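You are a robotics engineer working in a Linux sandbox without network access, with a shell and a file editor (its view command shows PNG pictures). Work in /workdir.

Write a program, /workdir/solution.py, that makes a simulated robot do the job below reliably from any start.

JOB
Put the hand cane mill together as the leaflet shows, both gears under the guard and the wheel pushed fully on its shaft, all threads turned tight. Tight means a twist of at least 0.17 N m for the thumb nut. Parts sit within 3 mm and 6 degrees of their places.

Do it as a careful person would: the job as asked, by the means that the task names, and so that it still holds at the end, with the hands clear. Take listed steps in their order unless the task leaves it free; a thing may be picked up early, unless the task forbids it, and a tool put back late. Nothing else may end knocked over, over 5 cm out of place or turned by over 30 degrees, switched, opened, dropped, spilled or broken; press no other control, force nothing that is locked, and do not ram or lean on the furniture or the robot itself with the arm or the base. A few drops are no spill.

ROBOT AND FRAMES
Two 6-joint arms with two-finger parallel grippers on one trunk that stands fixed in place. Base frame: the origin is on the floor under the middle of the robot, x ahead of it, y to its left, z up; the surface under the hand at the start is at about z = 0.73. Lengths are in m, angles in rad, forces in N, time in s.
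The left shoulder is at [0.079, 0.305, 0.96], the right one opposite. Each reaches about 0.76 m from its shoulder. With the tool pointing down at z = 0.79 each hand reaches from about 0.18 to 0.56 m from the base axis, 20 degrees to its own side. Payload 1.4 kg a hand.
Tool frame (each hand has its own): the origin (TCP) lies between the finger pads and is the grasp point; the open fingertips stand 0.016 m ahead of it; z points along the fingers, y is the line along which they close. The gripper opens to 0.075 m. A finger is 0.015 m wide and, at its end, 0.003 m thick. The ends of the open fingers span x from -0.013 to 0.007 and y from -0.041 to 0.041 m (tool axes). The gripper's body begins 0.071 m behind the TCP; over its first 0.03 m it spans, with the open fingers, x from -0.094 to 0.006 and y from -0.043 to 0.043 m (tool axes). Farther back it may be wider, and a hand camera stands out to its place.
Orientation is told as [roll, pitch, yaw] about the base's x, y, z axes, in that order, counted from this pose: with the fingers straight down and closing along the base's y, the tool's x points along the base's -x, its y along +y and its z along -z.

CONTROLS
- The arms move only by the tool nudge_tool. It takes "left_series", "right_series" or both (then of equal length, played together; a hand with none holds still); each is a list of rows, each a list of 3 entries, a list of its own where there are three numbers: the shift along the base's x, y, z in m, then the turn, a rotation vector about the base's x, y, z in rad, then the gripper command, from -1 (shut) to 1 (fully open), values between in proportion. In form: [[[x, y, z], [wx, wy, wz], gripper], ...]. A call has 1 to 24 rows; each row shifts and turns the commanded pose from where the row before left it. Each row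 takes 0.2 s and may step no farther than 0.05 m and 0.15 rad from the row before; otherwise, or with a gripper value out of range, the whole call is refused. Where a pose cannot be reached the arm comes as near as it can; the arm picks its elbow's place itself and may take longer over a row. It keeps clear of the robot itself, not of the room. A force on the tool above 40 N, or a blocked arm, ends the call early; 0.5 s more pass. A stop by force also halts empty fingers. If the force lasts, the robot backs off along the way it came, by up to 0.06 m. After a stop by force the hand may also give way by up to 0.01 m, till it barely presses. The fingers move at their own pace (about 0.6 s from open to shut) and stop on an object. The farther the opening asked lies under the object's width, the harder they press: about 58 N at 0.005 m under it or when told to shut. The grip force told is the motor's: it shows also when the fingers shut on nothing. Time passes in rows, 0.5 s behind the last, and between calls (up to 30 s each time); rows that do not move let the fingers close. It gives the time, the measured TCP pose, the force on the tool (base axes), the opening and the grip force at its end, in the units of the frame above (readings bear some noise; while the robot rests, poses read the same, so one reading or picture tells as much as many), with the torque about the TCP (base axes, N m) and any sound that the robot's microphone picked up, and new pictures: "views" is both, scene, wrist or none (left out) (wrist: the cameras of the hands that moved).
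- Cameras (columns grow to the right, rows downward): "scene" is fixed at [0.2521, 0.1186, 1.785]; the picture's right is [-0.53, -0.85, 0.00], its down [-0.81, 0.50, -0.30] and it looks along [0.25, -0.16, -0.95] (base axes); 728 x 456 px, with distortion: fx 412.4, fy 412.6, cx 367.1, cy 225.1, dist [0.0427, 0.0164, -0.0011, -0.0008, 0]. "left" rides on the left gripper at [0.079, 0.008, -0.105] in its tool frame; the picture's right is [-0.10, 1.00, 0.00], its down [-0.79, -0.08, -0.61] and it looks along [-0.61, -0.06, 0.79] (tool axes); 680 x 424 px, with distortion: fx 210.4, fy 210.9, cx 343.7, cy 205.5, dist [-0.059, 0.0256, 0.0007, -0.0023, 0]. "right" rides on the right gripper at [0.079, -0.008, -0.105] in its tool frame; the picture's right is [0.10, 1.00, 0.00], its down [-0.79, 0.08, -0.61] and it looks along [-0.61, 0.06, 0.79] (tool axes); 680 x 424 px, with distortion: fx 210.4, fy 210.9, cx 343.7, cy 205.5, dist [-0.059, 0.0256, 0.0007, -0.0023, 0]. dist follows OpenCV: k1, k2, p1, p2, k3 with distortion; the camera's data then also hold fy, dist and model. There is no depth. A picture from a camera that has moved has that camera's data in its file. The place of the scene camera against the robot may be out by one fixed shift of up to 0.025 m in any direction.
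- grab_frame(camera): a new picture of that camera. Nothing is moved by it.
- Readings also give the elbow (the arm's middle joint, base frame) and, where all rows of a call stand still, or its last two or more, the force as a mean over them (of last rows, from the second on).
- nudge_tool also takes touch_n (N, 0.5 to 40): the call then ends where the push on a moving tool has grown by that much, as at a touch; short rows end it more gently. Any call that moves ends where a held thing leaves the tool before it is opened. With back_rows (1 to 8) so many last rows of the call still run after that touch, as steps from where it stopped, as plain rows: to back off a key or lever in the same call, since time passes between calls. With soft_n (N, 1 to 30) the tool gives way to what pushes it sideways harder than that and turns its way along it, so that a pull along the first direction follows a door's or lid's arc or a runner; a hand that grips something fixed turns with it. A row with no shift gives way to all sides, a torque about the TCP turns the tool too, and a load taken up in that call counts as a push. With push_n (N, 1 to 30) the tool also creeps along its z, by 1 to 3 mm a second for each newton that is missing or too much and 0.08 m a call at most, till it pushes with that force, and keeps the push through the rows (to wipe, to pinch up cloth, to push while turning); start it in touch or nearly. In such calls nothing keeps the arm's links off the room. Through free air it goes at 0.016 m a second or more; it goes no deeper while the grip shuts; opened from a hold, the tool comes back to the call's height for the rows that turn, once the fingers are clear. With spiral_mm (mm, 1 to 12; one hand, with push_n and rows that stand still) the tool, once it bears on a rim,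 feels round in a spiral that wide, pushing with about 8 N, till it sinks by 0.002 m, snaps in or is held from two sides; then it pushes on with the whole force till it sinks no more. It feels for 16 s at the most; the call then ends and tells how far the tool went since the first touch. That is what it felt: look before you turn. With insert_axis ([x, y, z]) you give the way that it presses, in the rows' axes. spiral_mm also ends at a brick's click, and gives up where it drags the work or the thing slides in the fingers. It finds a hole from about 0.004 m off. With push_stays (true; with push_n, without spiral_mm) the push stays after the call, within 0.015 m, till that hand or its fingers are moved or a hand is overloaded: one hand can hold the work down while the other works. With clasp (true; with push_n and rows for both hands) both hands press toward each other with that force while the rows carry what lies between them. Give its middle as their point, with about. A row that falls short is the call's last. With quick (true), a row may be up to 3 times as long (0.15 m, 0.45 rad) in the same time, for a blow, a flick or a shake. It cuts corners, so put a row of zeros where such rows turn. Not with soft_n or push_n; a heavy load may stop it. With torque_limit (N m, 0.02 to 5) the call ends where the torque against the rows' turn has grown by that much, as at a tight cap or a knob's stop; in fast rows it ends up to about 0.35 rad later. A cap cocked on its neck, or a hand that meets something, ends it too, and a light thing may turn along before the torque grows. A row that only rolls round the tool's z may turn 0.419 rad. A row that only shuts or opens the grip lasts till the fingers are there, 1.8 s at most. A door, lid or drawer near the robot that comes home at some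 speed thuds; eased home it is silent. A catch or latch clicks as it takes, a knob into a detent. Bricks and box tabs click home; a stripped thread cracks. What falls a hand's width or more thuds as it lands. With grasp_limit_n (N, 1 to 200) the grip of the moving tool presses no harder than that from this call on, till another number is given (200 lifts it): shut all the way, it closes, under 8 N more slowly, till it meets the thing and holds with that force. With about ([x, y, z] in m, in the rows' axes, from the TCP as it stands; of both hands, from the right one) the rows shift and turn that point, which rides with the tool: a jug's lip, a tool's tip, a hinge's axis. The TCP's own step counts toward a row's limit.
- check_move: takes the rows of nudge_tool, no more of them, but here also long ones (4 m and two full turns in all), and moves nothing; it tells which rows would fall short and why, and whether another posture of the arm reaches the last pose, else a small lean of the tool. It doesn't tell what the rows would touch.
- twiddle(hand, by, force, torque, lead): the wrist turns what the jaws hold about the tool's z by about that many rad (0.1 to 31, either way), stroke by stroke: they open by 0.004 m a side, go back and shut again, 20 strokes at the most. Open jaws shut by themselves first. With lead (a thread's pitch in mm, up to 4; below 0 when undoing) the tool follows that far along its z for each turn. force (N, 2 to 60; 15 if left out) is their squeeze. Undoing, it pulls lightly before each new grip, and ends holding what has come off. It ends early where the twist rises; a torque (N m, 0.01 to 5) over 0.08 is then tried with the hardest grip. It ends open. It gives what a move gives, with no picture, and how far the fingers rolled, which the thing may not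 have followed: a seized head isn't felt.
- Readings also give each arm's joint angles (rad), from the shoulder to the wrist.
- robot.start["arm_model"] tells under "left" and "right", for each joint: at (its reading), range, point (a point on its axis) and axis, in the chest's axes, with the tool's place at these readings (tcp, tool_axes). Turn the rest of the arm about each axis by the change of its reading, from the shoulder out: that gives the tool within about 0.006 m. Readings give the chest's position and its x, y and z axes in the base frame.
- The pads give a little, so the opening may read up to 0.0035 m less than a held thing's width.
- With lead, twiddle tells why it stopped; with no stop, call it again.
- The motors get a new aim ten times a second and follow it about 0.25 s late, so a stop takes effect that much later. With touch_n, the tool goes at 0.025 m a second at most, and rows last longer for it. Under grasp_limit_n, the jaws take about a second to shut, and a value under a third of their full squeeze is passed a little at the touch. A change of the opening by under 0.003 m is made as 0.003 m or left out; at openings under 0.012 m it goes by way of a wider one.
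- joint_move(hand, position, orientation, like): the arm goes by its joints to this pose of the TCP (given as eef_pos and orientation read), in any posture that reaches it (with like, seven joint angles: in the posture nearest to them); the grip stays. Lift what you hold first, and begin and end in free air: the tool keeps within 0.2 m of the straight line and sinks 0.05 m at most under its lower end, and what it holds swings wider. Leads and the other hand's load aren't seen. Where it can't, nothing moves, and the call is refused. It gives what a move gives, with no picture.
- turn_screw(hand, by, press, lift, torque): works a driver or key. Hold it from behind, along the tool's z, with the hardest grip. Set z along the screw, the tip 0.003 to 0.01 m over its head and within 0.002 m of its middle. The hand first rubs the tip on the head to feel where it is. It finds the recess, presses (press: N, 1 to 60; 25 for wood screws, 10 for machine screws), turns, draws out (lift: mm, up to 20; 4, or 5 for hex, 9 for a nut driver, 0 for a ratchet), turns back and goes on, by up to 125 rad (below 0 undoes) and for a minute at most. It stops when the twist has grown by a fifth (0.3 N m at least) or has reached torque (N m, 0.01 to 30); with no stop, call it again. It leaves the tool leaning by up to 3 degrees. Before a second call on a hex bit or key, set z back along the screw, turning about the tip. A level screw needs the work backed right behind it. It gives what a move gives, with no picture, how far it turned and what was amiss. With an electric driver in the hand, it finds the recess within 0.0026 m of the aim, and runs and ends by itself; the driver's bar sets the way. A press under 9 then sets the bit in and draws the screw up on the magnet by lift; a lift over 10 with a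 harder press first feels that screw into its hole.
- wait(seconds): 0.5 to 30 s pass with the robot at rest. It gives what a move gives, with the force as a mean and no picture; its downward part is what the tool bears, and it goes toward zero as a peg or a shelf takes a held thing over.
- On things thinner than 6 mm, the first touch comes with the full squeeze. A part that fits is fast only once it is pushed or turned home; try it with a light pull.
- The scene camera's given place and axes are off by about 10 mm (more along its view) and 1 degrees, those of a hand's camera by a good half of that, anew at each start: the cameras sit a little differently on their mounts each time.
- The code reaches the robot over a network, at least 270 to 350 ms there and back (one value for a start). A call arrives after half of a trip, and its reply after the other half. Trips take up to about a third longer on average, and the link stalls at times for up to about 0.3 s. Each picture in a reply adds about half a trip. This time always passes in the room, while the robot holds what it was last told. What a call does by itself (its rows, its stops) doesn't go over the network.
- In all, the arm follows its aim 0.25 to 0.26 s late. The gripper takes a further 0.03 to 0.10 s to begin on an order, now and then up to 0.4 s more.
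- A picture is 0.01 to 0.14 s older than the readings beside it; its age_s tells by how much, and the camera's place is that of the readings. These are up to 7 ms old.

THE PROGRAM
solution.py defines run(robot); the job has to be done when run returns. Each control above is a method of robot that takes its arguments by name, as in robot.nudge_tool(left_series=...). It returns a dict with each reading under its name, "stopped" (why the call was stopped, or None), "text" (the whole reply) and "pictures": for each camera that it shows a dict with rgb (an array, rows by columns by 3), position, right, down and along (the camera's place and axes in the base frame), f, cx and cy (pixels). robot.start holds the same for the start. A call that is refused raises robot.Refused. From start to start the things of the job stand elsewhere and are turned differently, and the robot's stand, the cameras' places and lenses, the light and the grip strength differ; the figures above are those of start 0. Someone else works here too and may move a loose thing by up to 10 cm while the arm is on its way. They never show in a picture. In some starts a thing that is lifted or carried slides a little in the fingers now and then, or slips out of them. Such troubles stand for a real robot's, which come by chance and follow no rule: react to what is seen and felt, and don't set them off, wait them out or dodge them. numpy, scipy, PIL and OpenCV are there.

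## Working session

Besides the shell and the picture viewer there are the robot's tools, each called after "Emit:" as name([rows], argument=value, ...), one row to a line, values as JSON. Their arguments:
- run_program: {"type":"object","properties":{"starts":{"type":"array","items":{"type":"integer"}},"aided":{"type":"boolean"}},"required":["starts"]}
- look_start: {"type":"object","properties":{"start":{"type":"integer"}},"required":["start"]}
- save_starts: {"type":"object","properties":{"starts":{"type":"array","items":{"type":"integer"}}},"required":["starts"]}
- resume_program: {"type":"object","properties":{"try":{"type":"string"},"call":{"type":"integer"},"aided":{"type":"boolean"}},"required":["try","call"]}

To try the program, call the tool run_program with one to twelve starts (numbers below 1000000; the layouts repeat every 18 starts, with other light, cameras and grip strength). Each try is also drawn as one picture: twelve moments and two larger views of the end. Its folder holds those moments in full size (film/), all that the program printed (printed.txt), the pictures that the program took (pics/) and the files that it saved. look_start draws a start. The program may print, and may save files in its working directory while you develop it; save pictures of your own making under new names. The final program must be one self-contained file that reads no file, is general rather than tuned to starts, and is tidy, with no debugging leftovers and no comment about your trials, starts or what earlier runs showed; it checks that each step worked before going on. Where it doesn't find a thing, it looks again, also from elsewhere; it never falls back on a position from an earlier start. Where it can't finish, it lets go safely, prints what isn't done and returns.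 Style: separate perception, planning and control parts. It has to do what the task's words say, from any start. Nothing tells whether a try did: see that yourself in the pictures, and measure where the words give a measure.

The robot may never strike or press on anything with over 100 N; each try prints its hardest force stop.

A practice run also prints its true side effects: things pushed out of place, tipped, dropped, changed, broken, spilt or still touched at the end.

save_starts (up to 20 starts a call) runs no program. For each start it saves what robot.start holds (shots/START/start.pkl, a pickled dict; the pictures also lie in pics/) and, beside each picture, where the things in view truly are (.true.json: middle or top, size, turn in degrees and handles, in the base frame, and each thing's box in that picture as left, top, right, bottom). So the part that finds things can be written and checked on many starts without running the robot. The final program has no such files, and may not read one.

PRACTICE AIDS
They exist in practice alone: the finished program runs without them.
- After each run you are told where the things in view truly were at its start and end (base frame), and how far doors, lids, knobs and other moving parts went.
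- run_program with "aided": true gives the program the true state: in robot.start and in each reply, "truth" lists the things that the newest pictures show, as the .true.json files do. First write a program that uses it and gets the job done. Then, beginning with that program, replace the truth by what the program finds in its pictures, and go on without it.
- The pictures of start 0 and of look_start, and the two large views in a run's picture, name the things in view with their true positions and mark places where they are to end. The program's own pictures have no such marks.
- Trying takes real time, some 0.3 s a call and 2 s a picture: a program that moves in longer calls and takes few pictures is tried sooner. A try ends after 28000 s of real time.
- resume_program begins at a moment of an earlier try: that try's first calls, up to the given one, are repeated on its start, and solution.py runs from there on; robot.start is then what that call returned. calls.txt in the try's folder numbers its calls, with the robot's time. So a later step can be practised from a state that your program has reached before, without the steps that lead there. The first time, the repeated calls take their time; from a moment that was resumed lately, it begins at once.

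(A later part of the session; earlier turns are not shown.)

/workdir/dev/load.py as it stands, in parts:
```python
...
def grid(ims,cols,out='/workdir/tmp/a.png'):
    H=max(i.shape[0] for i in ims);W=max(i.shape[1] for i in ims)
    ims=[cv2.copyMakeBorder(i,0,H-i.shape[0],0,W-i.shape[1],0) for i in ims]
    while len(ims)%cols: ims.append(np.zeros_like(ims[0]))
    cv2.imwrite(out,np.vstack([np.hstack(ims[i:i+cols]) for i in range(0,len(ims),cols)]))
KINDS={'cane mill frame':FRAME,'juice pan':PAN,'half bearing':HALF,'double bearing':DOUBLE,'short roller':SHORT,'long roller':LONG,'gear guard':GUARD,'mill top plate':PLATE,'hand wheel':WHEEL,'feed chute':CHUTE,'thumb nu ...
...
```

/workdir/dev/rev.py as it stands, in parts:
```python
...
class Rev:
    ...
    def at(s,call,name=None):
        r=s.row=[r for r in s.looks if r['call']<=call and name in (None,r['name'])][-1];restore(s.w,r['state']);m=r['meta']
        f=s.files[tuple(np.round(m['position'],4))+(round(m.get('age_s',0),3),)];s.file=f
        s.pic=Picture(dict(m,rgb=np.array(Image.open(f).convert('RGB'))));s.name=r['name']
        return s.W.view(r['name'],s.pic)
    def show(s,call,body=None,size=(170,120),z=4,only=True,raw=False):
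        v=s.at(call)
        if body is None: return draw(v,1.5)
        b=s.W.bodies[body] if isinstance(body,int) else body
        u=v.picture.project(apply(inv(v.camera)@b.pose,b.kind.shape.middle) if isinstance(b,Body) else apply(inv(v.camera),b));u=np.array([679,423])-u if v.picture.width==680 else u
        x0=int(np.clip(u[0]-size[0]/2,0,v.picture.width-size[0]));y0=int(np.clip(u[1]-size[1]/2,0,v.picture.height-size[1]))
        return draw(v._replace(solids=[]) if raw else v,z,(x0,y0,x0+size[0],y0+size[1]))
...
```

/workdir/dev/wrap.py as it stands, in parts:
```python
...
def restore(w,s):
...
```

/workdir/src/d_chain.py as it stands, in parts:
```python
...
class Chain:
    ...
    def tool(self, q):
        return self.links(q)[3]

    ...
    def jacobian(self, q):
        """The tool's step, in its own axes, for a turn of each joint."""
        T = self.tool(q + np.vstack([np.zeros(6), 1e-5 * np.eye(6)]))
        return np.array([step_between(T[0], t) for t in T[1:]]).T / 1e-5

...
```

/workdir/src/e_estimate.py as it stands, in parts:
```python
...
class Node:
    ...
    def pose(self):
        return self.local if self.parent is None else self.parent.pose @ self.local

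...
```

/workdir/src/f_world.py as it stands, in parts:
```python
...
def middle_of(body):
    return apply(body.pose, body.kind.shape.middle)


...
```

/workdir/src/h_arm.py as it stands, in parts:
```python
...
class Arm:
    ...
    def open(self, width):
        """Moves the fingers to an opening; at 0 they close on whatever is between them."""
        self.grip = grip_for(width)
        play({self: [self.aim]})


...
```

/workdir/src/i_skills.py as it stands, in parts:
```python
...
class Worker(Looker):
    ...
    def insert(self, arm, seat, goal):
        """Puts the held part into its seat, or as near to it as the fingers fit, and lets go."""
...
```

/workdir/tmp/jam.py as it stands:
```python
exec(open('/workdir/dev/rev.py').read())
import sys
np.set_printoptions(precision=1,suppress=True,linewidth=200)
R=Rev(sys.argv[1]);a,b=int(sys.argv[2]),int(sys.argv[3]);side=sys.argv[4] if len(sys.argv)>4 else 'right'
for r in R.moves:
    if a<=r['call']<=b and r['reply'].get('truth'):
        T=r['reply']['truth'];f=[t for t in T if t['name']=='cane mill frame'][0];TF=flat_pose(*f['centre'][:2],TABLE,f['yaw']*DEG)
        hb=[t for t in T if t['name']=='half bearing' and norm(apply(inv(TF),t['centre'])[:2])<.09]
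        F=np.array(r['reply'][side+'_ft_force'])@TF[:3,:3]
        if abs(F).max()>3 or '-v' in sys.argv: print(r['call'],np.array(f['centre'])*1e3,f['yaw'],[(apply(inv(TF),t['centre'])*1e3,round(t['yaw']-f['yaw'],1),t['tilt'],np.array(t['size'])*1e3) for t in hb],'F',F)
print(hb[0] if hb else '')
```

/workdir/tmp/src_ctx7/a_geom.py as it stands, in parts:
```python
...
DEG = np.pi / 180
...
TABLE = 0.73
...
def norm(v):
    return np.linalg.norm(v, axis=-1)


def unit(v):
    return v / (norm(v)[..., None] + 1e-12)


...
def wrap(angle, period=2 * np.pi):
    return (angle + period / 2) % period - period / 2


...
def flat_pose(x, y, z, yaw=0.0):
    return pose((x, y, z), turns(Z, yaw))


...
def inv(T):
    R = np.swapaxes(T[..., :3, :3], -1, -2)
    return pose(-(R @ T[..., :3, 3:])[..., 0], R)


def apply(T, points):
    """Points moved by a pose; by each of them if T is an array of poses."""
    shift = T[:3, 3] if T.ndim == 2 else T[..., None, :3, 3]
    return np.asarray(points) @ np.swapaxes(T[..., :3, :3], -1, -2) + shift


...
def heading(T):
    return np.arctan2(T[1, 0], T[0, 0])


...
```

```bash
cd /workdir && cat > tmp/coup.py <<'E'
exec(open('/workdir/dev/rev.py').read())
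import sys,re
np.set_printoptions(precision=2,suppress=True,linewidth=200)
for run in sys.argv[1:]:
    R=Rev(run);print(run)
    for l in open(R.dir+'/log.txt'):
        w=l.split()
        if len(w)>2 and w[1]=='_enter':
            R.at(int(w[0])+8);arm=R.w.arms[w[2]=='right'];T=arm.tool.pose
            J=T[:3,:3]@arm.chain.jacobian(arm.tool.posture)[:3] if arm.chain.jacobian(arm.tool.posture).shape==(6,6) else None
            C=J/arm.STIFFNESS@J.T*1e3;F=R.W.frame.pose[:3,:3];C=F.T@C@F
            print(' ',w[0],*w[2:],'diag',np.diag(C),'xz/xx %.2f yz/yy %.2f'%(C[0,2]/C[0,0],C[1,2]/C[1,1]))
E
python tmp/coup.py 022_start17 022_start0 022_start13; grep -n "def step_between" -A6 src/a_geom.py; grep -n "class Tool" -A62 src/e_estimate.py
```

```text
022_start17
  197 right half bearing diag [2.6  2.57 2.68] xz/xx 0.04 yz/yy 0.95
  282 right half bearing diag [2.62 1.54 3.73] xz/xx 0.04 yz/yy 1.49
  381 right half bearing diag [2.63 1.59 3.68] xz/xx 0.04 yz/yy 1.46
022_start0
  222 right half bearing diag [2.65 2.61 2.13] xz/xx 0.21 yz/yy 0.85
  264 left half bearing diag [4.47 2.33 0.59] xz/xx 0.05 yz/yy -0.23
  306 left short roller diag [2.03 1.06 1.89] xz/xx 0.05 yz/yy -0.70
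  344 right double bearing diag [2.64 3.82 0.98] xz/xx 0.12 yz/yy 0.40
  387 left double bearing diag [4.26 2.19 0.72] xz/xx 0.05 yz/yy -0.32
  439 right long roller diag [2.37 4.64 0.47] xz/xx 0.15 yz/yy 0.06
  478 right half bearing diag [2.59 4.28 0.54] xz/xx 0.08 yz/yy 0.20
  511 left half bearing diag [4.63 2.48 0.47] xz/xx 0.07 yz/yy -0.07
  550 right top plate diag [2.14 4.23 0.69] xz/xx 0.34 yz/yy 0.03
  603 right thumb nut diag [2.39 4.43 0.61] xz/xx 0.22 yz/yy 0.05
  740 left thumb nut diag [4.2  2.6  0.59] xz/xx 0.07 yz/yy 0.17
  874 left feed chute diag [4.16 2.8  0.69] xz/xx 0.03 yz/yy 0.16
  955 right gear guard diag [2.38 4.54 0.46] xz/xx -0.13 yz/yy 0.01
  997 right hand wheel diag [1.17 1.22 2.3 ] xz/xx -0.57 yz/yy 0.41
022_start13
  304 right half bearing diag [2.61 2.69 2.57] xz/xx 0.01 yz/yy 0.90
  410 right half bearing diag [2.63 1.57 3.72] xz/xx 0.01 yz/yy 1.47
  477 left half bearing diag [4.66 2.37 0.32] xz/xx 0.06 yz/yy 0.00
  520 left short roller diag [3.73 1.93 0.92] xz/xx -0.07 yz/yy 0.49
  564 right double bearing diag [2.64 4.17 0.94] xz/xx 0.00 yz/yy 0.30
  660 left double bearing diag [4.63 2.36 0.32] xz/xx 0.05 yz/yy -0.02
  714 right long roller diag [2.59 4.34 1.03] xz/xx -0.13 yz/yy 0.32
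  766 right half bearing diag [2.62 4.35 0.73] xz/xx 0.00 yz/yy 0.20
  813 left half bearing diag [4.71 2.31 0.32] xz/xx 0.04 yz/yy 0.08
  876 left top plate diag [4.41 2.42 0.4 ] xz/xx -0.03 yz/yy 0.01
  942 left thumb nut diag [4.29 2.51 0.62] xz/xx 0.08 yz/yy -0.18
  1084 left thumb nut diag [4.4  2.28 0.45] xz/xx 0.08 yz/yy -0.20
  1232 left feed chute diag [3.43 1.76 1.16] xz/xx -0.00 yz/yy 0.59
  1307 left gear guard diag [4.31 2.33 0.38] xz/xx -0.12 yz/yy -0.12
  1350 right hand wheel diag [0.99 1.04 2.07] xz/xx -0.41 yz/yy -0.32
113:def step_between(A, B):
114-    D = inv(A) @ B
115-    return np.r_[D[:3, 3], rotvec(D[:3, :3])]
116-
117-
118-def blend(A, B, share):
119-    return stepped(A, share * step_between(A, B))
83:class Tool:
84-    """A hand's true pose. Each joint is off its reading by an offset, its give, its lash and a passing wobble."""
85-    DEVIATIONS = np.array([[0.5, 0.45, 0.55, 2.4, 2.4, 2.4], [0.05, 0.04, 0.06, 0.35, 0.35, 0.35],
86-                           [0.1, 0.2, 0.2, 0.3, 0.3, 0.3], [0.09, 0.07, 0.09, 0.2, 0.2, 0.25]]) * DEG
87-
88-    def __init__(self, estimate, chain):
89-        self.estimate, self.chain = estimate, chain
90-        self.errors = np.zeros((4, 6))
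91-        self.rows = estimate.add(self, np.diag(self.DEVIATIONS.ravel() ** 2))
92-        self.q, self.load, self.opening = None, 0.0, FULL_OPENING
93-        outward = turns(Z, np.sign(chain.base[1, 3]) * 32 * DEG)
94-        self.home = chain.solve(pose(chain.base[:3, 3] * (1, 1, 0) + outward @ (0.25, 0, 0.97), outward @ TOOL_DOWN))
95-
96-    def follow(self, q, opening):
97-        """Takes in the joints' readings after a move."""
98-        if self.q is not None:
99-            keep = np.exp(-norm(q - self.q) / 0.7)
100-            self.errors[3] *= keep
101-            wobble = slice(self.rows.stop - 6, self.rows.stop)
102-            self.estimate.fade(wobble, keep, np.diag(self.DEVIATIONS[3] ** 2 * (1 - keep ** 2)))
103-        self.q, self.opening, self.factors = q, opening, self._factors(q)
104-        self.absorb(np.zeros(24))
105-
106-    def _factors(self, q):
107-        torque = self.chain.gravity(q, self.load)
108-        return np.array([np.ones(6), torque, np.tanh(torque / 0.05), np.ones(6)])
109-
110-    def absorb(self, change):
111-        self.errors = self.errors + change.reshape(4, 6)
112-        self.chain.adjust(self.errors[0])
113-        self.posture = self.q + (self.errors * self.factors).sum(0)
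114-        self.pose = self.chain.tool(self.posture)
115-
116-    def gradient(self):
117-        J, gauge = np.zeros((6, len(self.estimate.covariance))), self.chain.gauge + self.errors[0]
118-        J[:, self.rows] = np.tile(self.chain.jacobian(self.posture), 4) * self.factors.ravel()
119-        J[:3, self.rows][:, :6] -= self.pose[:3, :3].T @ self.chain.tool(gauge)[:3, :3] @ self.chain.jacobian(gauge)[:3]
120-        return J
121-
122-    def reading_for(self, posture):
123-        """What the joints read when the arm truly is in this posture."""
124-        errors = self.errors * self._factors(posture)
125-        return posture - errors[:3].sum(0) - errors[3] * np.exp(-norm(posture - self.posture) / 0.7)
126-
127-    def solids(self, posture=None, opening=None):
128-        links = self.chain.links(self.posture if posture is None else posture)
129-        return hand_solids(links[3], opening or self.opening) + [(CAMERA_STALK, links[3])] + list(zip(ARM_LINKS, links))
130-
131-
132-class Body(Node):
133-    """A thing of the job. It is lost while its pose is unknown, and unsure when one picture says that it has slid."""
134-
135-    def __init__(self, estimate, kind):
136-        super().__init__(estimate, None, SAME, np.zeros((6, 6)))
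137-        self.kind, self.lost, self.unsure, self.seat = kind, True, False, None
138-
139-    @property
140-    def held(self):
141-        return isinstance(self.parent, Tool)
```

```bash
cd /workdir && python tmp/jam.py 022_start17 197 253 | cut -c1-170; python tmp/jam.py 022_start15 255 340 | cut -c1-170;  python tmp/jam.py 022_start11 285 520 | cut -c1-170; grep CHECKPOINT runs/022_start1[1357]/log.txt | grep -E "T (0|1) "
```

```text
211 [347.  92. 809.] -40.0 [(array([ 52.5,  -0.3, 144. ]), 0.0, 5, array([23., 40., 24.]))] F [  0.3 -15.1  13.6]
233 [347.  92. 809.] -40.0 [(array([ 51.9,   0.4, 145. ]), 1.0, 6, array([23., 40., 24.]))] F [ 0.1 -3.4  3.8]
234 [347.  92. 809.] -40.0 [(array([ 51.9,   0.4, 144. ]), 1.0, 6, array([23., 40., 24.]))] F [ -0.8 -15.3  14.5]
250 [347.  92. 809.] -40.0 [(array([ 51.2,   1.2, 146. ]), 2.0, 5, array([23., 40., 24.]))] F [ 0.3 -6.6  7.7]
251 [347.  92. 809.] -40.0 [(array([ 51.2,   1.2, 146. ]), 2.0, 6, array([23., 40., 24.]))] F [ -0.6 -21.   17.9]
{'name': 'half bearing', 'centre': [0.389, 0.059, 0.895], 'size': [0.023, 0.04, 0.024], 'yaw': -40.0, 'tilt': 4, 'foot_top_z': [0.881, 0.908]}
276 [346.  91. 809.] -41.0 [(array([ 54.8,   2.6, 148. ]), -2.0, 2, array([23., 40., 24.]))] F [-0.9 -8.1  8.4]
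284 [346.  91. 809.] -41.0 [(array([ 53.2,  -0.2, 145. ]), -2.0, 2, array([23., 40., 24.]))] F [-0.5 -7.2  6.9]
285 [346.  91. 809.] -41.0 [(array([ 53.2,  -0.2, 144. ]), -2.0, 3, array([23., 40., 24.]))] F [ -1.  -15.3  16. ]
312 [346.  91. 809.] -41.0 [(array([ 53.2,  -0.2, 144. ]), -2.0, 3, array([23., 40., 24.]))] F [ -1.3 -14.5  15.2]
338 [346.  91. 809.] -41.0 [(array([ 53.2,  -0.2, 145. ]), -2.0, 3, array([23., 40., 24.]))] F [ 0.4 -4.8  6.1]
339 [346.  91. 809.] -41.0 [(array([ 53.2,  -0.2, 144. ]), -2.0, 4, array([23., 40., 24.]))] F [  0.3 -15.7  17.6]
{'name': 'half bearing', 'centre': [0.386, 0.056, 0.882], 'size': [0.023, 0.04, 0.024], 'yaw': -43.0, 'tilt': 3, 'foot_top_z': [0.869, 0.895]}
301 [348.  91. 809.] -41.0 [(array([ 52.5,   0.6, 144. ]), 0.0, 4, array([23., 40., 24.]))] F [-1.  -3.8  3.5]
302 [348.  91. 809.] -41.0 [(array([ 53.2,  -0.2, 143. ]), 0.0, 5, array([23., 40., 24.]))] F [ -1.3 -15.   13.1]
317 [348.  91. 809.] -41.0 [(array([ 53.2,   1.2, 145. ]), 0.0, 4, array([23., 40., 24.]))] F [-0.6 -5.6  4.3]
318 [348.  91. 809.] -41.0 [(array([ 53.2,   1.2, 144. ]), 0.0, 4, array([23., 40., 24.]))] F [  0.7 -14.9  13.6]
329 [348.  91. 809.] -41.0 [(array([ 53.9,   0.5, 151. ]), 0.0, 3, array([23., 40., 24.]))] F [ 0.8 -3.3 -2. ]
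333 [348.  91. 809.] -41.0 [(array([ 53.2,   1.2, 144. ]), 0.0, 4, array([23., 40., 24.]))] F [ 0.4 -3.9  4. ]
334 [348.  91. 809.] -41.0 [(array([ 52.5,   0.6, 143. ]), 0.0, 4, array([23., 40., 24.]))] F [  0.2 -13.9  13.9]
344 [348.  91. 809.] -41.0 [] F [-1.4 -0.   3.3]
398 [345.  88. 809.] -42.0 [(array([ 52.7,   5.7, 151. ]), 0.0, 2, array([23., 40., 24.]))] F [-3.4 -1.9  0.1]
{'name': 'half bearing', 'centre': [0.385, 0.052, 0.784], 'size': [0.023, 0.04, 0.024], 'yaw': -42.0, 'tilt': 0, 'foot_top_z': [0.772, 0.796]}
runs/022_start11/log.txt:144  CHECKPOINT 0 call 144 t 318 cpu 67
runs/022_start11/log.txt:264  CHECKPOINT 1 call 264 t 481 cpu 94
runs/022_start13/log.txt:159  CHECKPOINT 0 call 159 t 359 cpu 73
runs/022_start13/log.txt:286  CHECKPOINT 1 call 286 t 535 cpu 100
runs/022_start15/log.txt:113  CHECKPOINT 0 call 113 t 243 cpu 48
runs/022_start15/log.txt:231  CHECKPOINT 1 call 231 t 404 cpu 70
runs/022_start17/log.txt:101  CHECKPOINT 0 call 101 t 227 cpu 42
runs/022_start17/log.txt:180  CHECKPOINT 1 call 180 t 341 cpu 61
```

```bash
cd /workdir && for s in 11:186:199 13:206:219; do IFS=: read n a b <<< $s; awk -v a=$a -v b=$b '$1>=a && $1<=b' runs/022_start$n/log.txt | sed -E 's/(lef|rig)[0-9]:[0-9\/]+ //g; s/ +/ /g; s/\[ /[/g' | cut -c1-130; done
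```

```text
186 MOVED juice pan [338. 295. 779.] [416. 172. 778.] tilt 2
186 > l 13 p [451. 204.7 788.3] lag [0.3 0.4 0.4] [0.1 0.3 -0.4] F [-1.1 0.2 0. ] w 2.3
187 look left fra0:73/369 fee10:67/117 dou4:63/241 lon15:50/72 hal3:72/103 han17:62/39 gea9:75/111 dou12:63/73 hal11:68/59 thu14:7
188 > l 5 p [450.9 205.3 788. ] lag [0.4 -0.2 0.9] [-0.4 0.1 -0.2] F [-2.4 -0.4 -1.7] w 2.3
189 > l 5 p [450.7 205.8 788.3] lag [0.6 -0.6 0.6] [-0.1 -0.1 -0.1] F [0.2 0. -0.2] w 2.3
190 look left fra0:73/371 fee10:66/121 dou4:65/241 lon15:49/73 hal3:72/104 han17:67/36 gea9:73/110 dou12:63/72 hal11:66/57 thu14:7
191 > l 6 p [442.5 196.4 776.5] lag [0.2 -1.1 0.8] [-0.2 -0.3 0.5] F [3.8 -0.7 -2.1] w 2.3
192 > l 5 p [442.6 195.9 778.4] lag [0.1 -0.6 -1. ] [-0.1 -0. 0.5] F [-2. 0.5 -0.8] w 2.3
193 > l 5 p [443.2 195.5 778.4] lag [-0.5 -0.2 -1. ] [-0.1 0.2 0.2] F [0.2 1. 0.6] w 2.3
194 look left fra0:71/363 fee10:68/150 dou4:73/257 hal3:74/112 lon15:49/64 han17:63/30 dou12:60/76 hal11:64/60 gea9:74/91 hal13:58
195 > l 9 p [435. 175.7 778.1] lag [-23.6 -15.3 -2.3] [-3.4 4.2 4.7] F [10.8 4.6 3.9] w 2.5
196 > l 5 p [435.2 175.1 778.7] lag [-23.8 -14.4 -3. ] [-3.4 4.3 4.9] F [8.3 6.4 3.7] w 2.5
197 > l 7 p [429.8 191.5 785.3] lag [21.4 13.7 4. ] [3.4 -3.8 -4.7] F [-3.3 1.8 0.2] w 2.3
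197 TROUBLE insert the left arm has not got where it was sent
197 TROUBLE deliver the left arm has not got where it was sent
197 recover 
197 deliver left juice pan 
197 set_down left 
198 MOVED juice pan [398. 156. 780.] [320. 280. 777.] tilt 7
198 > l 14 p [343.4 324.1 782.6] lag [23.8 16.3 3.3] [4.6 -3.7 -5.6] F [0.9 -0.5 -1. ] w 2.3
199 > l 3 p [364.8 341.8 784.4] lag [1.8 -1. 0.5] [0.2 -0.2 -0.2] F [-2.1 0. -0.5] w 2.3
206 MOVED juice pan [336. 414. 778.] [420. 173. 780.] tilt 1
206 > l 13 p [451.4 206.8 790.3] lag [-3.8 0.2 0.6] [-0. 0.3 -0.1] F [-2.4 1.1 -1.4] w 2.2
207 look left fra0:71/407 lon15:63/22 fee10:68/145 hal3:66/109 dou12:61/56 hal11:63/29 thu14:71/22 gea9:61/80 *jui8:75/314
208 > l 5 p [450.1 207. 789.9] lag [-2.4 -0.2 1.1] [-0.1 -0.1 -0.1] F [0.2 0.1 -1.5] w 2.2
209 > l 5 p [448.8 206. 792. ] lag [-1.1 0.7 -0.9] [-0.1 0.1 0.1] F [-0.9 1. 0. ] w 2.2
210 > l 5 p [447.6 206.4 790.5] lag [0.1 0.3 0.5] [-0.1 -0.1 0.1] F [-1. 0.6 -0.6] w 2.2
211 look left fra0:71/409 lon15:65/22 fee10:66/146 hal3:68/107 dou12:59/56 hal11:69/27 thu14:71/22 *jui8:74/321
212 > l 6 p [437.8 197.7 778. ] lag [1.4 -0.9 1. ] [-0.1 0. 0.1] F [1. 0.5 -1.1] w 2.2
213 > l 5 p [439. 197.4 779.9] lag [0.2 -0.6 -0.8] [0.2 0.3 0. ] F [0. -0.1 0. ] w 2.2
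214 > l 5 p [438.6 197.3 779.7] lag [0.6 -0.5 -0.6] [0.1 0.2 0. ] F [0.3 -0.4 0. ] w 2.2
215 look left fra0:71/399 lon15:63/28 fee10:67/155 hal3:66/116 dou12:63/63 hal13:64/21 thu14:74/20 *jui8:74/322
216 > l 9 p [430.1 178.7 779.7] lag [-22.3 -16.9 -1.6] [-4. 4.4 4.3] F [10.6 7.4 3.5] w 2.6
217 > l 5 p [430.2 178.9 780.7] lag [-22.4 -16.9 -2.6] [-4.1 4.5 4.5] F [6.4 7.8 2.9] w 2.6
218 > l 7 p [427.1 190.1 787.2] lag [21. 16.1 3.4] [3.7 -4.3 -4.5] F [-3.1 0.9 0.1] w 2.2
218 TROUBLE insert the left arm has not got where it was sent
218 TROUBLE deliver the left arm has not got where it was sent
218 recover 
218 deliver left juice pan 
218 set_down left 
219 MOVED juice pan [397. 151. 781.] [323. 283. 778.] tilt 6
219 > l 17 p [319.3 332.9 783.2] lag [22.5 16.6 3.4] [6.2 -0.6 -4.5] F [-1.4 0. -0.2] w 2.2
```

```bash
cd /workdir && cat > tmp/jam2.py <<'E'
exec(open('/workdir/dev/rev.py').read())
import sys
np.set_printoptions(precision=1,suppress=True,linewidth=200)
R=Rev(sys.argv[1]);a,b=int(sys.argv[2]),int(sys.argv[3]);k=int(sys.argv[4]);body=R.W.bodies[k]
for r in R.L['rows']:
    T=r['truth'] if r['kind']=='look' else r['reply'].get('truth')
    if a<=r['call']<=b and T and (r['kind']=='look' or '-v' in sys.argv):
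        f=[t for t in T if t['name']=='cane mill frame'][0];TF=flat_pose(*f['centre'][:2],TABLE,f['yaw']*DEG)
        hb=[t for t in T if KINDS.get(t['name']) is body.kind and norm(apply(inv(TF),t['centre'])[:2])<.15]
        s=''
        if r['kind']=='look':
            restore(R.w,r['state']);L=inv(R.W.frame.pose)@body.pose;s=f"est {apply(L,body.kind.shape.middle)*1e3} z{np.arcsin(L[:2,2])/DEG} yaw {wrap(heading(L),np.pi)/DEG:.1f}"
        print(r['call'],*[f"{apply(inv(TF),t['centre'])*1e3} yaw {t['yaw']-f['yaw']} tilt {t['tilt']}" for t in hb],s)
E
python tmp/jam2.py 022_start11 186 197 8 -v; python tmp/jam2.py 022_start13 211 218 8 -v; python tmp/jam2.py 022_start17 193 253 11;python tmp/jam2.py 022_start11 280 335 11; python tmp/jam2.py 022_start13 300 372 11
```

```text
186 [ -1.8 105.7  48. ] yaw 180.0 tilt 2 
187 [ -1.8 105.7  48. ] yaw 180.0 tilt 2 est [ -0.3 105.6  48.3] z[ 0.4 -0.2] yaw 0.3
188 [ -1.8 105.7  48. ] yaw 180.0 tilt 2 
189 [ -1.8 105.7  49. ] yaw 180.0 tilt 2 
190 [ -2.6 105.1  48. ] yaw 180.0 tilt 2 est [ -1.1 105.2  48.9] z[0.5 0.3] yaw -0.0
191 [-3.4 93.8 36. ] yaw 179.0 tilt 2 
192 [-2.6 94.5 38. ] yaw 179.0 tilt 2 
193 [-1.2 94.4 38. ] yaw 180.0 tilt 2 
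194 [-1.2 94.4 38. ] yaw 180.0 tilt 2 est [-0.2 93.5 38.3] z[ 0. -0.] yaw -0.1
195 [ 0.5 78.6 34. ] yaw 174.0 tilt 3 
196 [ 0.5 78.6 35. ] yaw 174.0 tilt 4 
197 [-4.9 81.9 50. ] yaw 184.0 tilt 7 
211 [ -1.5 106.3  50. ] yaw 0.0 tilt 1 est [ -0.3 105.1  49.1] z[0.2 0.1] yaw 0.0
212 [-2.9 92.9 37. ] yaw 0.0 tilt 1 
213 [-2.2 93.6 39. ] yaw 0.0 tilt 0 
214 [-2.2 93.6 39. ] yaw 0.0 tilt 0 
215 [-2.2 93.6 39. ] yaw 0.0 tilt 0 est [-1.  92.5 38.2] z[-0.2  0. ] yaw -0.0
216 [-0.1 79.3 35. ] yaw -5.0 tilt 6 
217 [-0.1 79.3 35. ] yaw -5.0 tilt 6 
218 [-1.6 78.  51. ] yaw 4.0 tilt 6 
193 est [ 277.6 -123.6   55.9] z[2.4 2.9] yaw -50.1
195 [ 52.6   1.1 164. ] yaw -1.0 tilt 3 est [ 53.7   0.2 163.8] z[0.1 0.7] yaw -0.6
199 [ 50.4   0.6 152. ] yaw 0.0 tilt 4 est [ 52.    0.3 151.5] z[0.1 0.3] yaw 0.2
204 [ 52.5  -0.3 153. ] yaw 0.0 tilt 4 est [ 53.   -0.3 152.3] z[-0.   0.4] yaw 0.1
208 [ 52.5  -0.3 153. ] yaw 0.0 tilt 5 est [ 53.1   0.  151.7] z[-0.   0.2] yaw 0.2
217 [ 53.1  -1.1 153. ] yaw 0.0 tilt 5 est [ 53.6  -0.8 151.7] z[-0.1  0.4] yaw -0.1
220 [ 53.1  -1.1 152. ] yaw 0.0 tilt 5 est [ 53.9  -1.2 151.2] z[-0.1  0.2] yaw -0.6
226 [ 52.6   1.1 152. ] yaw 1.0 tilt 5 est [ 53.2   0.7 151.5] z[-0.2  0.4] yaw 0.1
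231 [ 51.9   0.4 153. ] yaw 1.0 tilt 6 est [ 53.1   0.  152. ] z[-0.1  0. ] yaw 0.2
240 [ 51.9   0.4 152. ] yaw 0.0 tilt 6 est [ 53.2   0.2 150.9] z[ 0.1 -0. ] yaw -0.1
242 [ 51.9   0.4 152. ] yaw 0.0 tilt 6 est [ 53.3  -0.6 151.1] z[ 0.1 -0.4] yaw -0.2
248 [ 52.    1.8 152. ] yaw 2.0 tilt 5 est [ 53.2   0.  151.3] z[0.1 0.1] yaw -0.1
280 [ 53.9   0.5 162. ] yaw 0.0 tilt 2 est [ 54.7  -0.9 162.1] z[-0.8  0.6] yaw -0.1
287 [ 51.8   1.3 152. ] yaw 1.0 tilt 3 est [ 52.2   0.6 151.8] z[-0.1  0.3] yaw 0.4
292 [ 51.1   0.7 152. ] yaw 0.0 tilt 3 est [ 52.1  -0.3 151.3] z[0.1 0.4] yaw 0.1
294 [ 51.8   1.3 152. ] yaw 0.0 tilt 3 est [ 52.6  -0.1 151.7] z[0.  0.3] yaw 0.0
299 [ 53.2   1.2 153. ] yaw 0.0 tilt 4 est [ 53.5   0.3 152. ] z[0.1 0. ] yaw -0.0
306 [ 53.2   1.2 152. ] yaw 0.0 tilt 4 est [ 53.6   0.3 151.3] z[-0.1  0.2] yaw 0.1
309 [ 53.2   1.2 151. ] yaw 0.0 tilt 4 est [ 53.7   0.1 151. ] z[ 0.  -0.1] yaw 0.0
312 [ 53.9   0.5 152. ] yaw 1.0 tilt 3 est [ 53.9  -0.2 150.9] z[-0.   0.3] yaw 0.3
315 [ 53.2   1.2 152. ] yaw 0.0 tilt 3 est [ 53.4  -0.3 151.7] z[0.  0.4] yaw 0.0
324 [ 52.5   0.6 153. ] yaw 0.0 tilt 4 est [ 53.1   0.1 152.5] z[-0.1 -0. ] yaw 0.1
326 [ 52.5   0.6 153. ] yaw 0.0 tilt 4 est [ 53.2  -0.1 152.1] z[-0.1 -0. ] yaw 0.1
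331 [ 53.2   1.2 152. ] yaw 0.0 tilt 3 est [ 53.3   0.1 151.5] z[-0.2  0.5] yaw -0.4
301 est [222.2 -45.8  55.9] z[1.2 1.9] yaw -50.5
303 [ 53.8   0.  161. ] yaw 1.0 tilt 2 est [ 54.1  -0.6 161.4] z[0.1 0.6] yaw -0.4
309 [ 51.7   0.8 153. ] yaw 2.0 tilt 2 est [ 51.9   0.3 152.7] z[0.1 0.2] yaw 0.3
314 [ 51.7   0.8 152. ] yaw 2.0 tilt 2 est [ 52.1   0.1 151.6] z[0.1 0.1] yaw 0.3
319 [ 52.4   0.1 152. ] yaw 1.0 tilt 3 est [ 53.   -0.2 151.8] z[0. 0.] yaw 0.2
325 [ 53.2  -0.2 151. ] yaw 0.0 tilt 2 est [ 53.4  -0.5 151. ] z[0.1 0.2] yaw -0.3
328 [ 53.2  -0.2 151. ] yaw 0.0 tilt 2 est [ 53.8  -0.3 150.7] z[0.  0.1] yaw -0.4
334 [ 51.   -0.7 152. ] yaw 1.0 tilt 3 est [ 51.8  -0.2 151.4] z[ 0.2 -0.1] yaw 0.2
339 [ 52.5   0.6 152. ] yaw 1.0 tilt 2 est [ 53.1   0.4 152.1] z[-0.  0.] yaw 0.1
344 [ 52.5   0.6 151. ] yaw 0.0 tilt 2 est [ 53.1   0.5 151.5] z[-0.   0.1] yaw 0.1
350 [ 53.2  -0.2 152. ] yaw 0.0 tilt 3 est [ 53.4  -0.1 151.6] z[-0.1 -0.2] yaw -0.0
352 [ 53.2  -0.2 151. ] yaw 0.0 tilt 3 est [ 53.2  -0.3 151.2] z[ 0.1 -0.2] yaw -0.0
358 [ 52.5   0.6 152. ] yaw 0.0 tilt 2 est [ 52.5   0.6 152.2] z[0.3 0.2] yaw 0.1
363 [ 52.5   0.6 152. ] yaw 0.0 tilt 3 est [ 53.    0.6 152.1] z[-0.1  0. ] yaw 0.1
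368 [ 51.7  -0.1 152. ] yaw 1.0 tilt 3 est [ 52.4   0.4 151.9] z[-0.2 -0.1] yaw 0.3
```

```bash
cd /workdir && cat > tmp/v.py <<'E'
exec(open('/workdir/dev/rev.py').read())
R=Rev('022_start17')
ims=[R.show(c,11,(120,90),5,raw=raw) for c in (193,231,240) for raw in (True,False)]
grid(ims,2)
for c in (193,231,240): R.at(c);print(R.name,R.row['call'])
E
python tmp/v.py; cat src/f_world.py | sed -n 150,372p
```

```text
right 193
right 231
right 240
    return [scatter((s, 0.1 * s, s), (0.3 * a, a, 0.3 * a), body.local[:3, :3]) for s, a in ((1.5, 2.5), (5, 9))]


def middle_of(body):
    return apply(body.pose, body.kind.shape.middle)


def read_pose(reply, side):
    roll, pitch, yaw = reply[side + '_orientation']
    return pose(reply[side + '_eef_pos'], turns(Z, yaw) @ turns(Y, pitch) @ turns(X, roll) @ TOOL_DOWN)


def given_pose(data):
    return pose(data['position'], orthonormal(np.c_[data['right'], data['down'], data['along']]))


def ground(xs, ys, spacing):
    return np.array(list(itertools.product(np.arange(*xs, spacing), np.arange(*ys, spacing), [TABLE])))


class World:
    """The arms, the cameras and the things of the job, kept up to date from readings and pictures."""

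    def __init__(self, start):
        self.estimate = estimate = Estimate()
        chest = pose(start['chest position'], orthonormal(np.transpose(start['chest axes'])))
        self.tools = {side: Tool(estimate, Chain(start['arm_model'][side], chest)) for side in SIDES}
        self.follow(start)
        given = {name: given_pose(data) for name, data in start['pictures'].items()}
        self.cameras = {side: Node(estimate, self.tools[side], inv(read_pose(start, side)) @ given[side],
                                   scatter((3.5, 3.5, 5.5), 0.35)) for side in SIDES}
        self.cameras['scene'] = Node(estimate, None, given['scene'], scatter((14, 14, 20), 0.9))
        self.frame = Body(estimate, FRAME)
        self.trays = [Body(estimate, kind) for kind in KIT]
        self.kit = {tray: [(Body(estimate, kind), T) for kind, T in KIT[tray.kind]] for tray in self.trays}
        self.parts = [body for tray in self.trays for body, _ in self.kit[tray]]
        self.bodies = [self.frame] + self.trays + self.parts
        self.shaft = next(body for body in self.parts if body.kind is LONG)
        self.finger_looks = dict.fromkeys(SIDES, 0)

    def follow(self, reply):
        for side, tool in self.tools.items():
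            coarse = tool.chain.posture(reply[side + '_joint angles'])
            fine = tool.chain.solve(shifted(read_pose(reply, side), tool.chain.shift))
            tool.follow(fine if abs(fine - coarse).max() < 0.03 else coarse, reply[side + '_grip_width'])

    def known(self):
        return [body for body in self.bodies if not body.lost]

    def back_edge(self):
        """How far ahead the trays end."""
        return max((apply(tray.pose, tray.kind.shape.vertices)[:, 0].max() for tray in self.trays if not tray.lost), default=0.7)

    def view(self, name, picture):
        solids = [(body, body.kind.shape, body.pose) for body in self.known()]
        solids += [(tool, shape, T) for tool in self.tools.values() for shape, T in tool.solids()
                   if shape is not CAMERA_STALK or tool is not self.cameras[name].parent]
        return View(picture, self.cameras[name].pose, solids)

    def _correct(self, camera, node, found, floor):
        pull = found.pull + found.information @ step_between(node.pose, found.pose)
        self.estimate.correct(camera, node, found.information, pull, floor)

    def take_in(self, name, body, found, slack=0.0):
        """Corrects the estimate by a fit. Blur makes things look smaller or larger, so its depth counts for less."""
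        camera, shape = self.cameras[name], body.kind.shape
        ray = apply(inv(body.pose), camera.pose[:3, 3]) - shape.middle
        depth = np.r_[unit(ray), 0, 0, 0] * ray.dot(ray) / shape.radius * (0.0010 if name == 'scene' else 0.0014)
        floor = scatter(0.12 + 0.8 * norm(ray) + 2 * slack, 0.08 + 0.5 * slack) + np.outer(depth, depth)
        self._correct(camera, body, found, floor)

    def find_layout(self, name, picture):
        """Looks for whichever of the frame and the trays are not known yet."""
        reaches = [((0.25, 0.75), (-0.5, 0.5), 0.005), ((0.38, 0.72), (0, 0.7), 0.008), ((0.38, 0.72), (-0.7, 0), 0.008)]
        for body, region in zip([self.frame] + self.trays, reaches):
            if body.lost:
                view, kind, contents = self.view(name, picture), body.kind, KIT.get(body.kind, ())
                fits = find(kind, [view], ground(*region), (), kind.every_bed, contents, 5000 if contents else 900, 4)
                if fits and fits[0].score > CREDIBLE:
                    T = fits[0].pose
                    body.reset(None, flat_pose(*T[:2, 3], TABLE, heading(T)), scatter((40, 40, 0.3), (0.05, 0.05, 5)))
                    self.take_in(name, body, fits[0], 1.0)
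                    body.lost = False
                    for part, local in self.kit.get(body, ()):
                        part.reset(body, local, scatter((1.2, 1.2, 0.3), (0.4, 0.4, 1.5), local[:3, :3]))
                        part.lost = part.kind is CHUTE

    def _fit_fingers(self, name, picture):
        """Finds how the camera sits on its hand from the outline of the fingers."""
        tool, camera = self.tools[name], self.cameras[name]
        found = fit([self.view(name, picture)], hand_solids(SAME, tool.opening, FINGER_BLADES)[:2], tool.pose,
                    self.estimate.doubt(camera, tool) + scatter(0.5, 0.1), [tool], rim_only=True)
        if found.score > 0.55:
            self._correct(camera, tool, found, scatter(1.2, 0.4))
            self.finger_looks[name] += 1

    def _blur(self, name, picture, body):
        """How many pixels the body may lie from where it is expected."""
        T = inv(self.cameras[name].pose) @ body.pose
        middle = carried(pose(body.kind.shape.middle))[:3]
        doubt = middle @ self.estimate.doubt(self.cameras[name], body) @ middle.T
        return np.sqrt(np.trace(doubt) / 2) * picture.focal[0] / norm(apply(T, body.kind.shape.middle))

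    def _orient(self, name, picture, bodies):
        """Finds roughly where the camera is from the paints and then the edges of the bodies, as one rigid group."""
        anchor, view = bodies[0], self.view(name, picture)
        members = [(body.kind.shape, inv(anchor.pose) @ body.pose) for body in bodies]
        doubt = self.estimate.doubt(self.cameras[name], anchor)
        draws = 1.3 * RANDOM.standard_normal((12000, 6))
        steps = draws @ square_root(doubt).T
        poses = anchor.pose @ pose(steps[:, :3], Rotation.from_rotvec(steps[:, 3:]).as_matrix())
        score = Clues(view, self.bodies, anchor.pose[:3, 3]).paint_score(paint_marks(members, 120), poses)
        for k in np.argsort(0.002 * (draws ** 2).sum(1) - score)[[0, 3, 10]]:
            found = fit([view], members, poses[k], 0.15 * doubt + scatter(2, 0.3), bodies)
            if found.score > CREDIBLE:
                return self.take_in(name, anchor, found, 0.7)

    @staticmethod
    def _best_fit(views, body, doubt, shifts):
        """A fit of the body where it is expected or, if that fits clearly better, moved by one of the shifts."""
        found, moved = fit(views, [(body.kind.shape, SAME)], body.pose, doubt, [body]), None
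        for shift in shifts:
            other = fit(views, [(body.kind.shape, SAME)], body.pose, doubt + shift, [body])
            if (credible(other) and other.score > found.score + 0.03
                    and evidence(other) > evidence(found) + 0.1 * abs(evidence(found)) + min(7, 0.2 * other.count)):
                found, moved = other, shift
        return found, moved

    def measure(self, name, picture, body, shifts=()):
        """Fits one body, and takes the fit in if the picture bears it out.

        shifts lists covariances of ways in which it may have moved.
        """
        doubt = self.estimate.doubt(self.cameras[name], body) * 1.5 + scatter(0.3, 0.15)
        found, moved = self._best_fit([self.view(name, picture)], body, doubt, shifts)
        if credible(found):
            if moved is not None:
                body.loosen(moved)
                body.unsure = True
            self.take_in(name, body, found)
        return found

    def triangulate(self, body, shots):
        """Settles how a thing sits in the hand from shots that both hands' cameras took of it as it is now."""
        views = [self.view(shot.name, shot.picture) for shot in shots]
        found = self._best_fit(views, body, scatter(1, 1.5), slips(body))[0]
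        if credible(found):
            body.reset(body.parent, inv(body.parent.pose) @ found.pose, scatter(0.8, 1.0))
            for shot in shots:
                self.measure(shot.name, shot.picture, body)

    def look(self, name, picture, shifts=None):
        """Brings the estimate in line with a picture, and gives the fits of the bodies that it shows.

        shifts maps bodies that may have moved to the ways in which they may have.
        """
        camera, shifts = self.cameras[name], shifts or {}
        if name in SIDES and self.finger_looks[name] < 5 and not self.load_of(camera.parent):
            self._fit_fingers(name, picture)

        def size(body):
            points = apply(inv(camera.pose) @ body.pose, body.kind.shape.marks[:, :3])
            return picture.shows(points).mean() * body.kind.shape.radius / norm(points).mean()

        shown = sorted((body for body in self.known() if size(body) > 0.02), key=size, reverse=True)
        at_rest = [body for body in shown if not body.held]
        if len(at_rest) > 2 and min(self._blur(name, picture, body) for body in at_rest) > 4:
            self._orient(name, picture, at_rest[:12])
        shown.sort(key=lambda body: body in shifts and body is not self.frame)
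        shifts = {self.frame: nudges(self.frame)[:1], **shifts}
        return {body: self.measure(name, picture, body, shifts.get(body, ()))
                for body in shown if self._blur(name, picture, body) < 9}

    def places(self, middle, radius, spacing=0.005):
        """Points near the middle on which a thing can rest: on the table, in the trays and on the frame's base."""
        points = ground(middle[0] + np.array([-radius, radius]), middle[1] + np.array([-radius, radius]), spacing)
        points = points[(norm(points[:, :2] - middle[:2]) < radius) & (points[:, 0] > NEAR_EDGE)
                        & (points[:, 0] < self.back_edge() + 0.04)]
        for body, height in [(tray, TRAY_FLOOR) for tray in self.trays] + [(self.frame, FRAME_BASE)]:
            over = (abs(apply(inv(body.pose), points)[:, :2]) < body.kind.shape.high[:2]).all(1)
            points[over & (not body.lost), 2] = TABLE + height
        return points

    def search(self, body, shot, middle, radius):
        """Fits, best first, of a lost body near the middle."""
        views = [self.view(shot.name, shot.picture)._replace(camera=shot.camera)]
        kind, places = body.kind, self.places(middle, radius)
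        fits = find(kind, views, places, [body], kind.every_bed) if len(places) else []
        fits.append(fit(views, [(kind.shape, SAME)], body.pose, scatter(3, 4), [body]))
        return sorted((f for f in fits if f.count >= 20 and self._has_room(body, f.pose)), key=merit, reverse=True)

    def _has_room(self, body, T):
        points = apply(T, body.kind.shape.marks[:, :3])
        return all((other.kind.shape.distance(apply(inv(other.pose), points)) < -3 * MM).mean() < 0.2
                   for other in self.known() if other is not body)

    def adopt(self, body, found):
        """Takes a fit as the pose of a body that was lost."""
        body.reset(None, found.pose, np.linalg.inv(found.information + np.linalg.inv(scatter(3, 4))) + scatter(2, 1.5))
        body.lost, body.seat = False, None
        if (abs(apply(inv(self.frame.pose) @ body.pose, body.kind.shape.middle)[:2]) < (0.125, 0.085)).all():
            body.move_to(self.frame)

    def constrain(self, a, b, T, covariance):
        """Takes in that node b is at T in node a, give or take the covariance."""
        information = np.linalg.inv(covariance)
        pull = information @ step_between(self.estimate.relation(a, b)[0], T)
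        self.estimate.correct(a, b, information, pull, np.zeros((6, 6)))

    def grasp(self, body, tool, grasp):
        """Closing fingers draw a thing to their middle and square it to their faces."""
        body.move_to(tool)
        body.seat, body.unsure = None, False
        body.loosen(scatter((0.3, 2.0, 0.3), (2.5, 0.6, 2.5), body.local[:3, :3]))
        self.constrain(body, tool, grasp, scatter((50, 0.5, 50), (0.8, 50, 0.8)))
        tool.load = min(body.kind.mass, 1.0)

    def release(self, body, parent=None):
        body.parent.load = 0.0
        body.move_to(parent)

    def load_of(self, tool):
        return next((body for body in self.parts if body.parent is tool), None)
```

View /workdir/tmp/a.png

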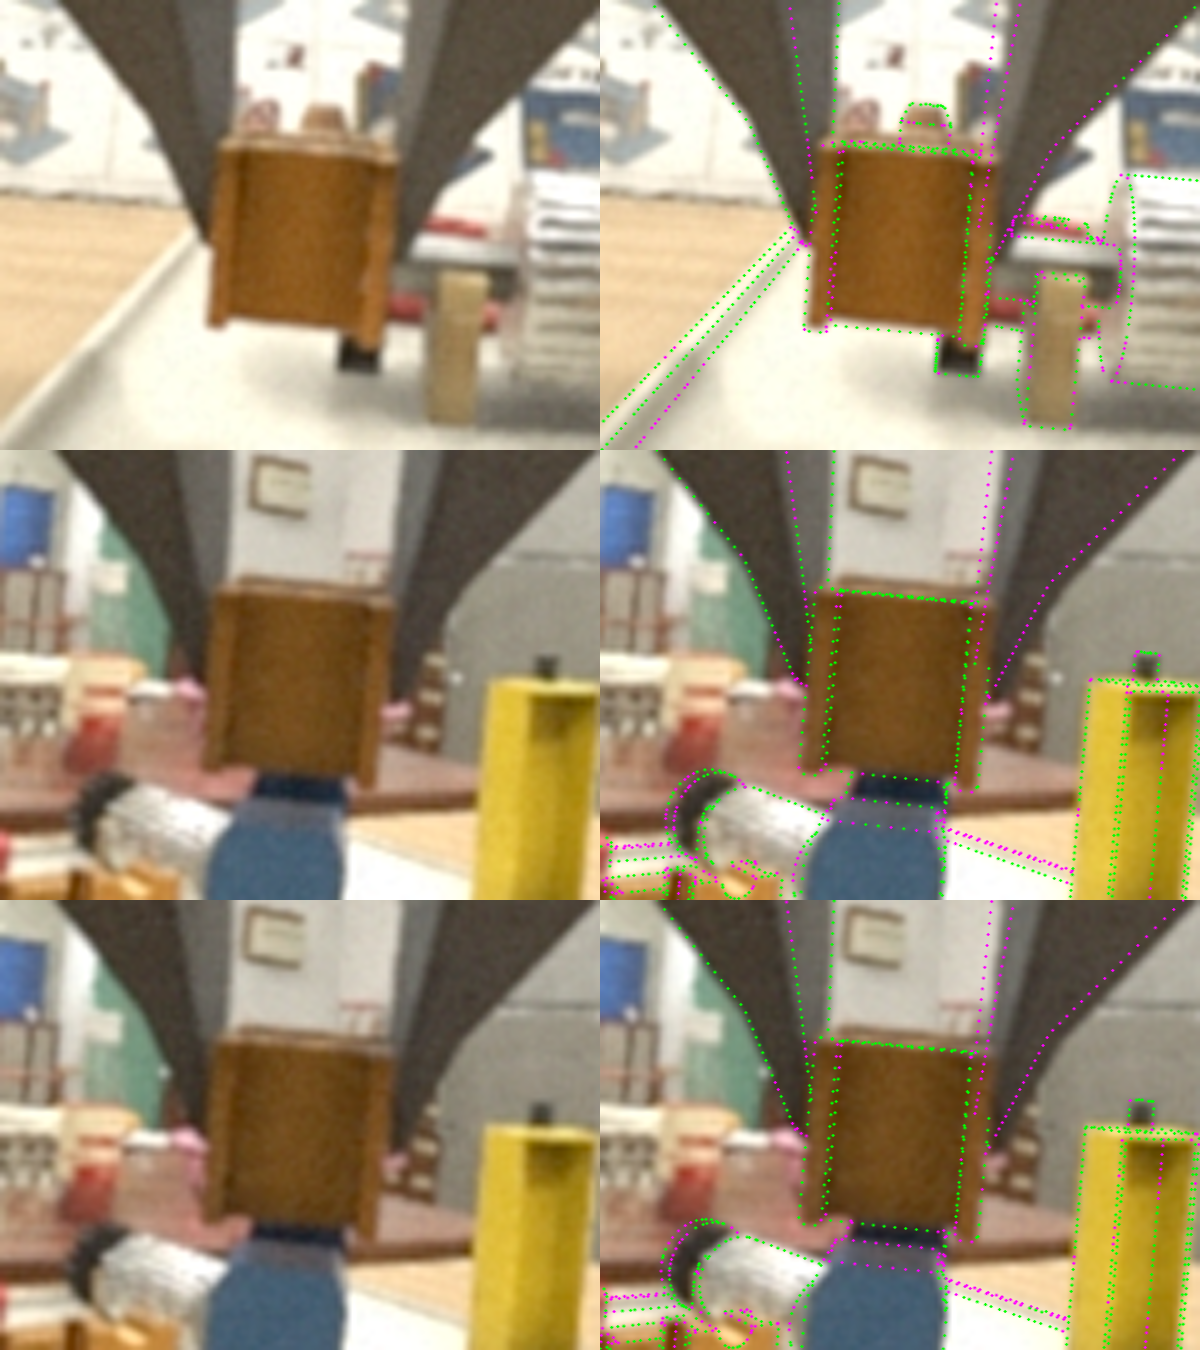

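```bash
cd /workdir && cat > tmp/v.py <<'E'
exec(open('/workdir/dev/rev.py').read())
R=Rev('022_start17')
cs=[r['call'] for r in R.looks if r['name']=='left' and 200<r['call']<450]
print(cs)
ims=[]
for c in cs[:4]:
    ims.append(R.show(c,11,(140,100),4));b=R.W.bodies[11]
    print(c,(R.W.frame.pose[:3,:3].T@unit(middle_of(b)-R.W.cameras['left'].pose[:3,3])).round(2),norm(middle_of(b)-R.W.cameras['left'].pose[:3,3]))
grid(ims,2)
E
python tmp/v.py
```

```text
[220, 242, 303, 328, 418, 446]
220 [ 0.52  0.03 -0.86] 0.21619233999609733
242 [ 0.48 -0.66 -0.57] 0.22075490052803542
303 [ 0.52  0.04 -0.86] 0.21574086455921793
328 [ 0.48 -0.66 -0.58] 0.21832833533522727
```

View /workdir/tmp/a.png

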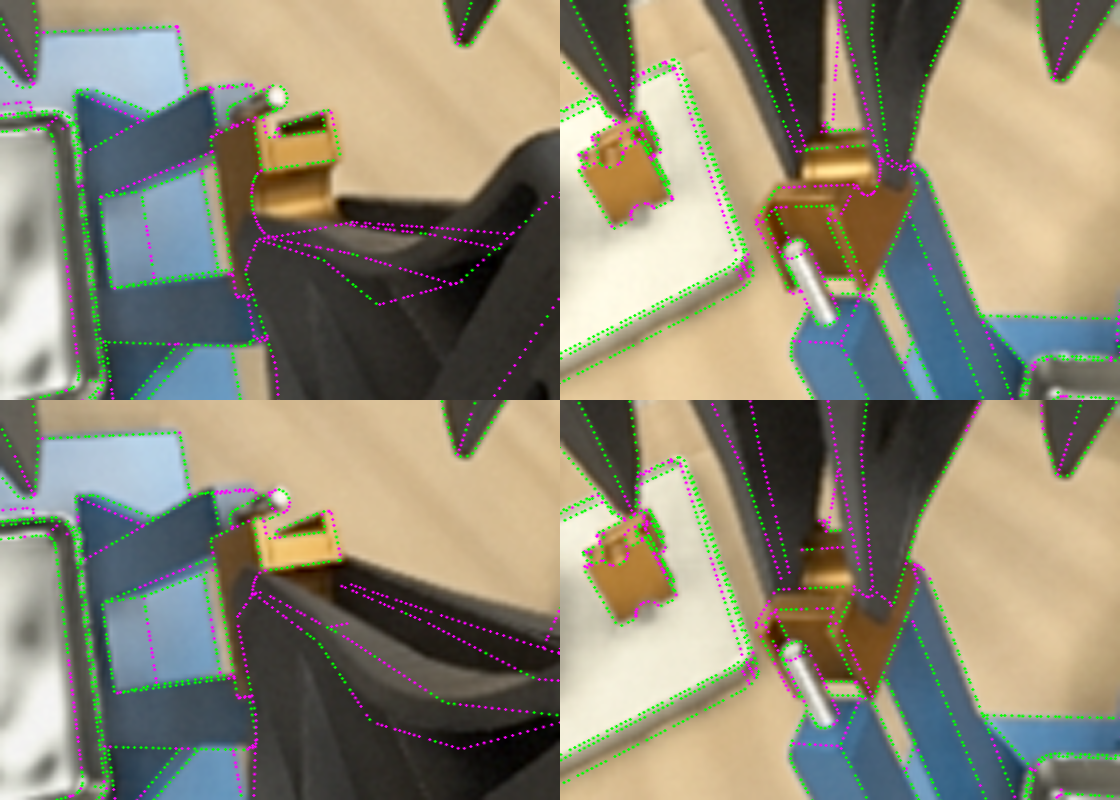

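```bash
cd /workdir && cp -r src old/src_ctx10 && cat > tmp/e1.py <<'E'
import sys;sys.path.insert(0,'/workdir/dev')
from ed import *
print(open('/workdir/dev/ed.py').read())
E
python tmp/e1.py; grep -n "\.force\|restart()" src/*.py; sed -n 138,150p src/f_world.py; grep -n "^def ramp" -A4 src/a_geom.py
```

```text
def sub(f,a,b,n=1):
    f='/workdir/src/'+f if '/' not in f else f
    s=open(f).read();assert a in s,(f,a);open(f,'w').write(s.replace(a,b,n))
def cut(f,a,b,new):
    f='/workdir/src/'+f if '/' not in f else f
    s=open(f).read();i=s.index(a);j=s.index(b,i) if b else len(s);open(f,'w').write(s[:i]+new+s[j:])
def add(f,new): open('/workdir/src/'+f,'a').write(new)

src/h_arm.py:29:                arm.restart()
src/h_arm.py:43:        self.restart()
src/h_arm.py:67:            self.restart()
src/h_arm.py:126:        if norm(self.lag()) > 12 * MM and self.force < 12:
src/h_arm.py:127:            self.restart()
src/h_arm.py:143:            self.restart()
src/h_arm.py:168:            if self.lag() @ direction > firmness or self.force > 24:
src/i_skills.py:440:            arm.restart()

def credible(found):
    return found.score > CREDIBLE and found.count >= 20


def nudges(body):
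    """The ways in which a thing may have been pushed along what it stands on."""
    return [scatter((s, s, 0.3), (0.3, 0.3, a), body.pose[:3, :3]) for s, a in ((2.5, 4), (7, 12))]


def slips(body):
    """The ways in which a held thing may have slid between the fingers."""
    return [scatter((s, 0.1 * s, s), (0.3 * a, a, 0.3 * a), body.local[:3, :3]) for s, a in ((1.5, 2.5), (5, 9))]
33:def ramp(value, low, high):
34-    return np.clip((value - low) / (high - low), 0, 1)
35-
36-
37-def wrap(angle, period=2 * np.pi):
```

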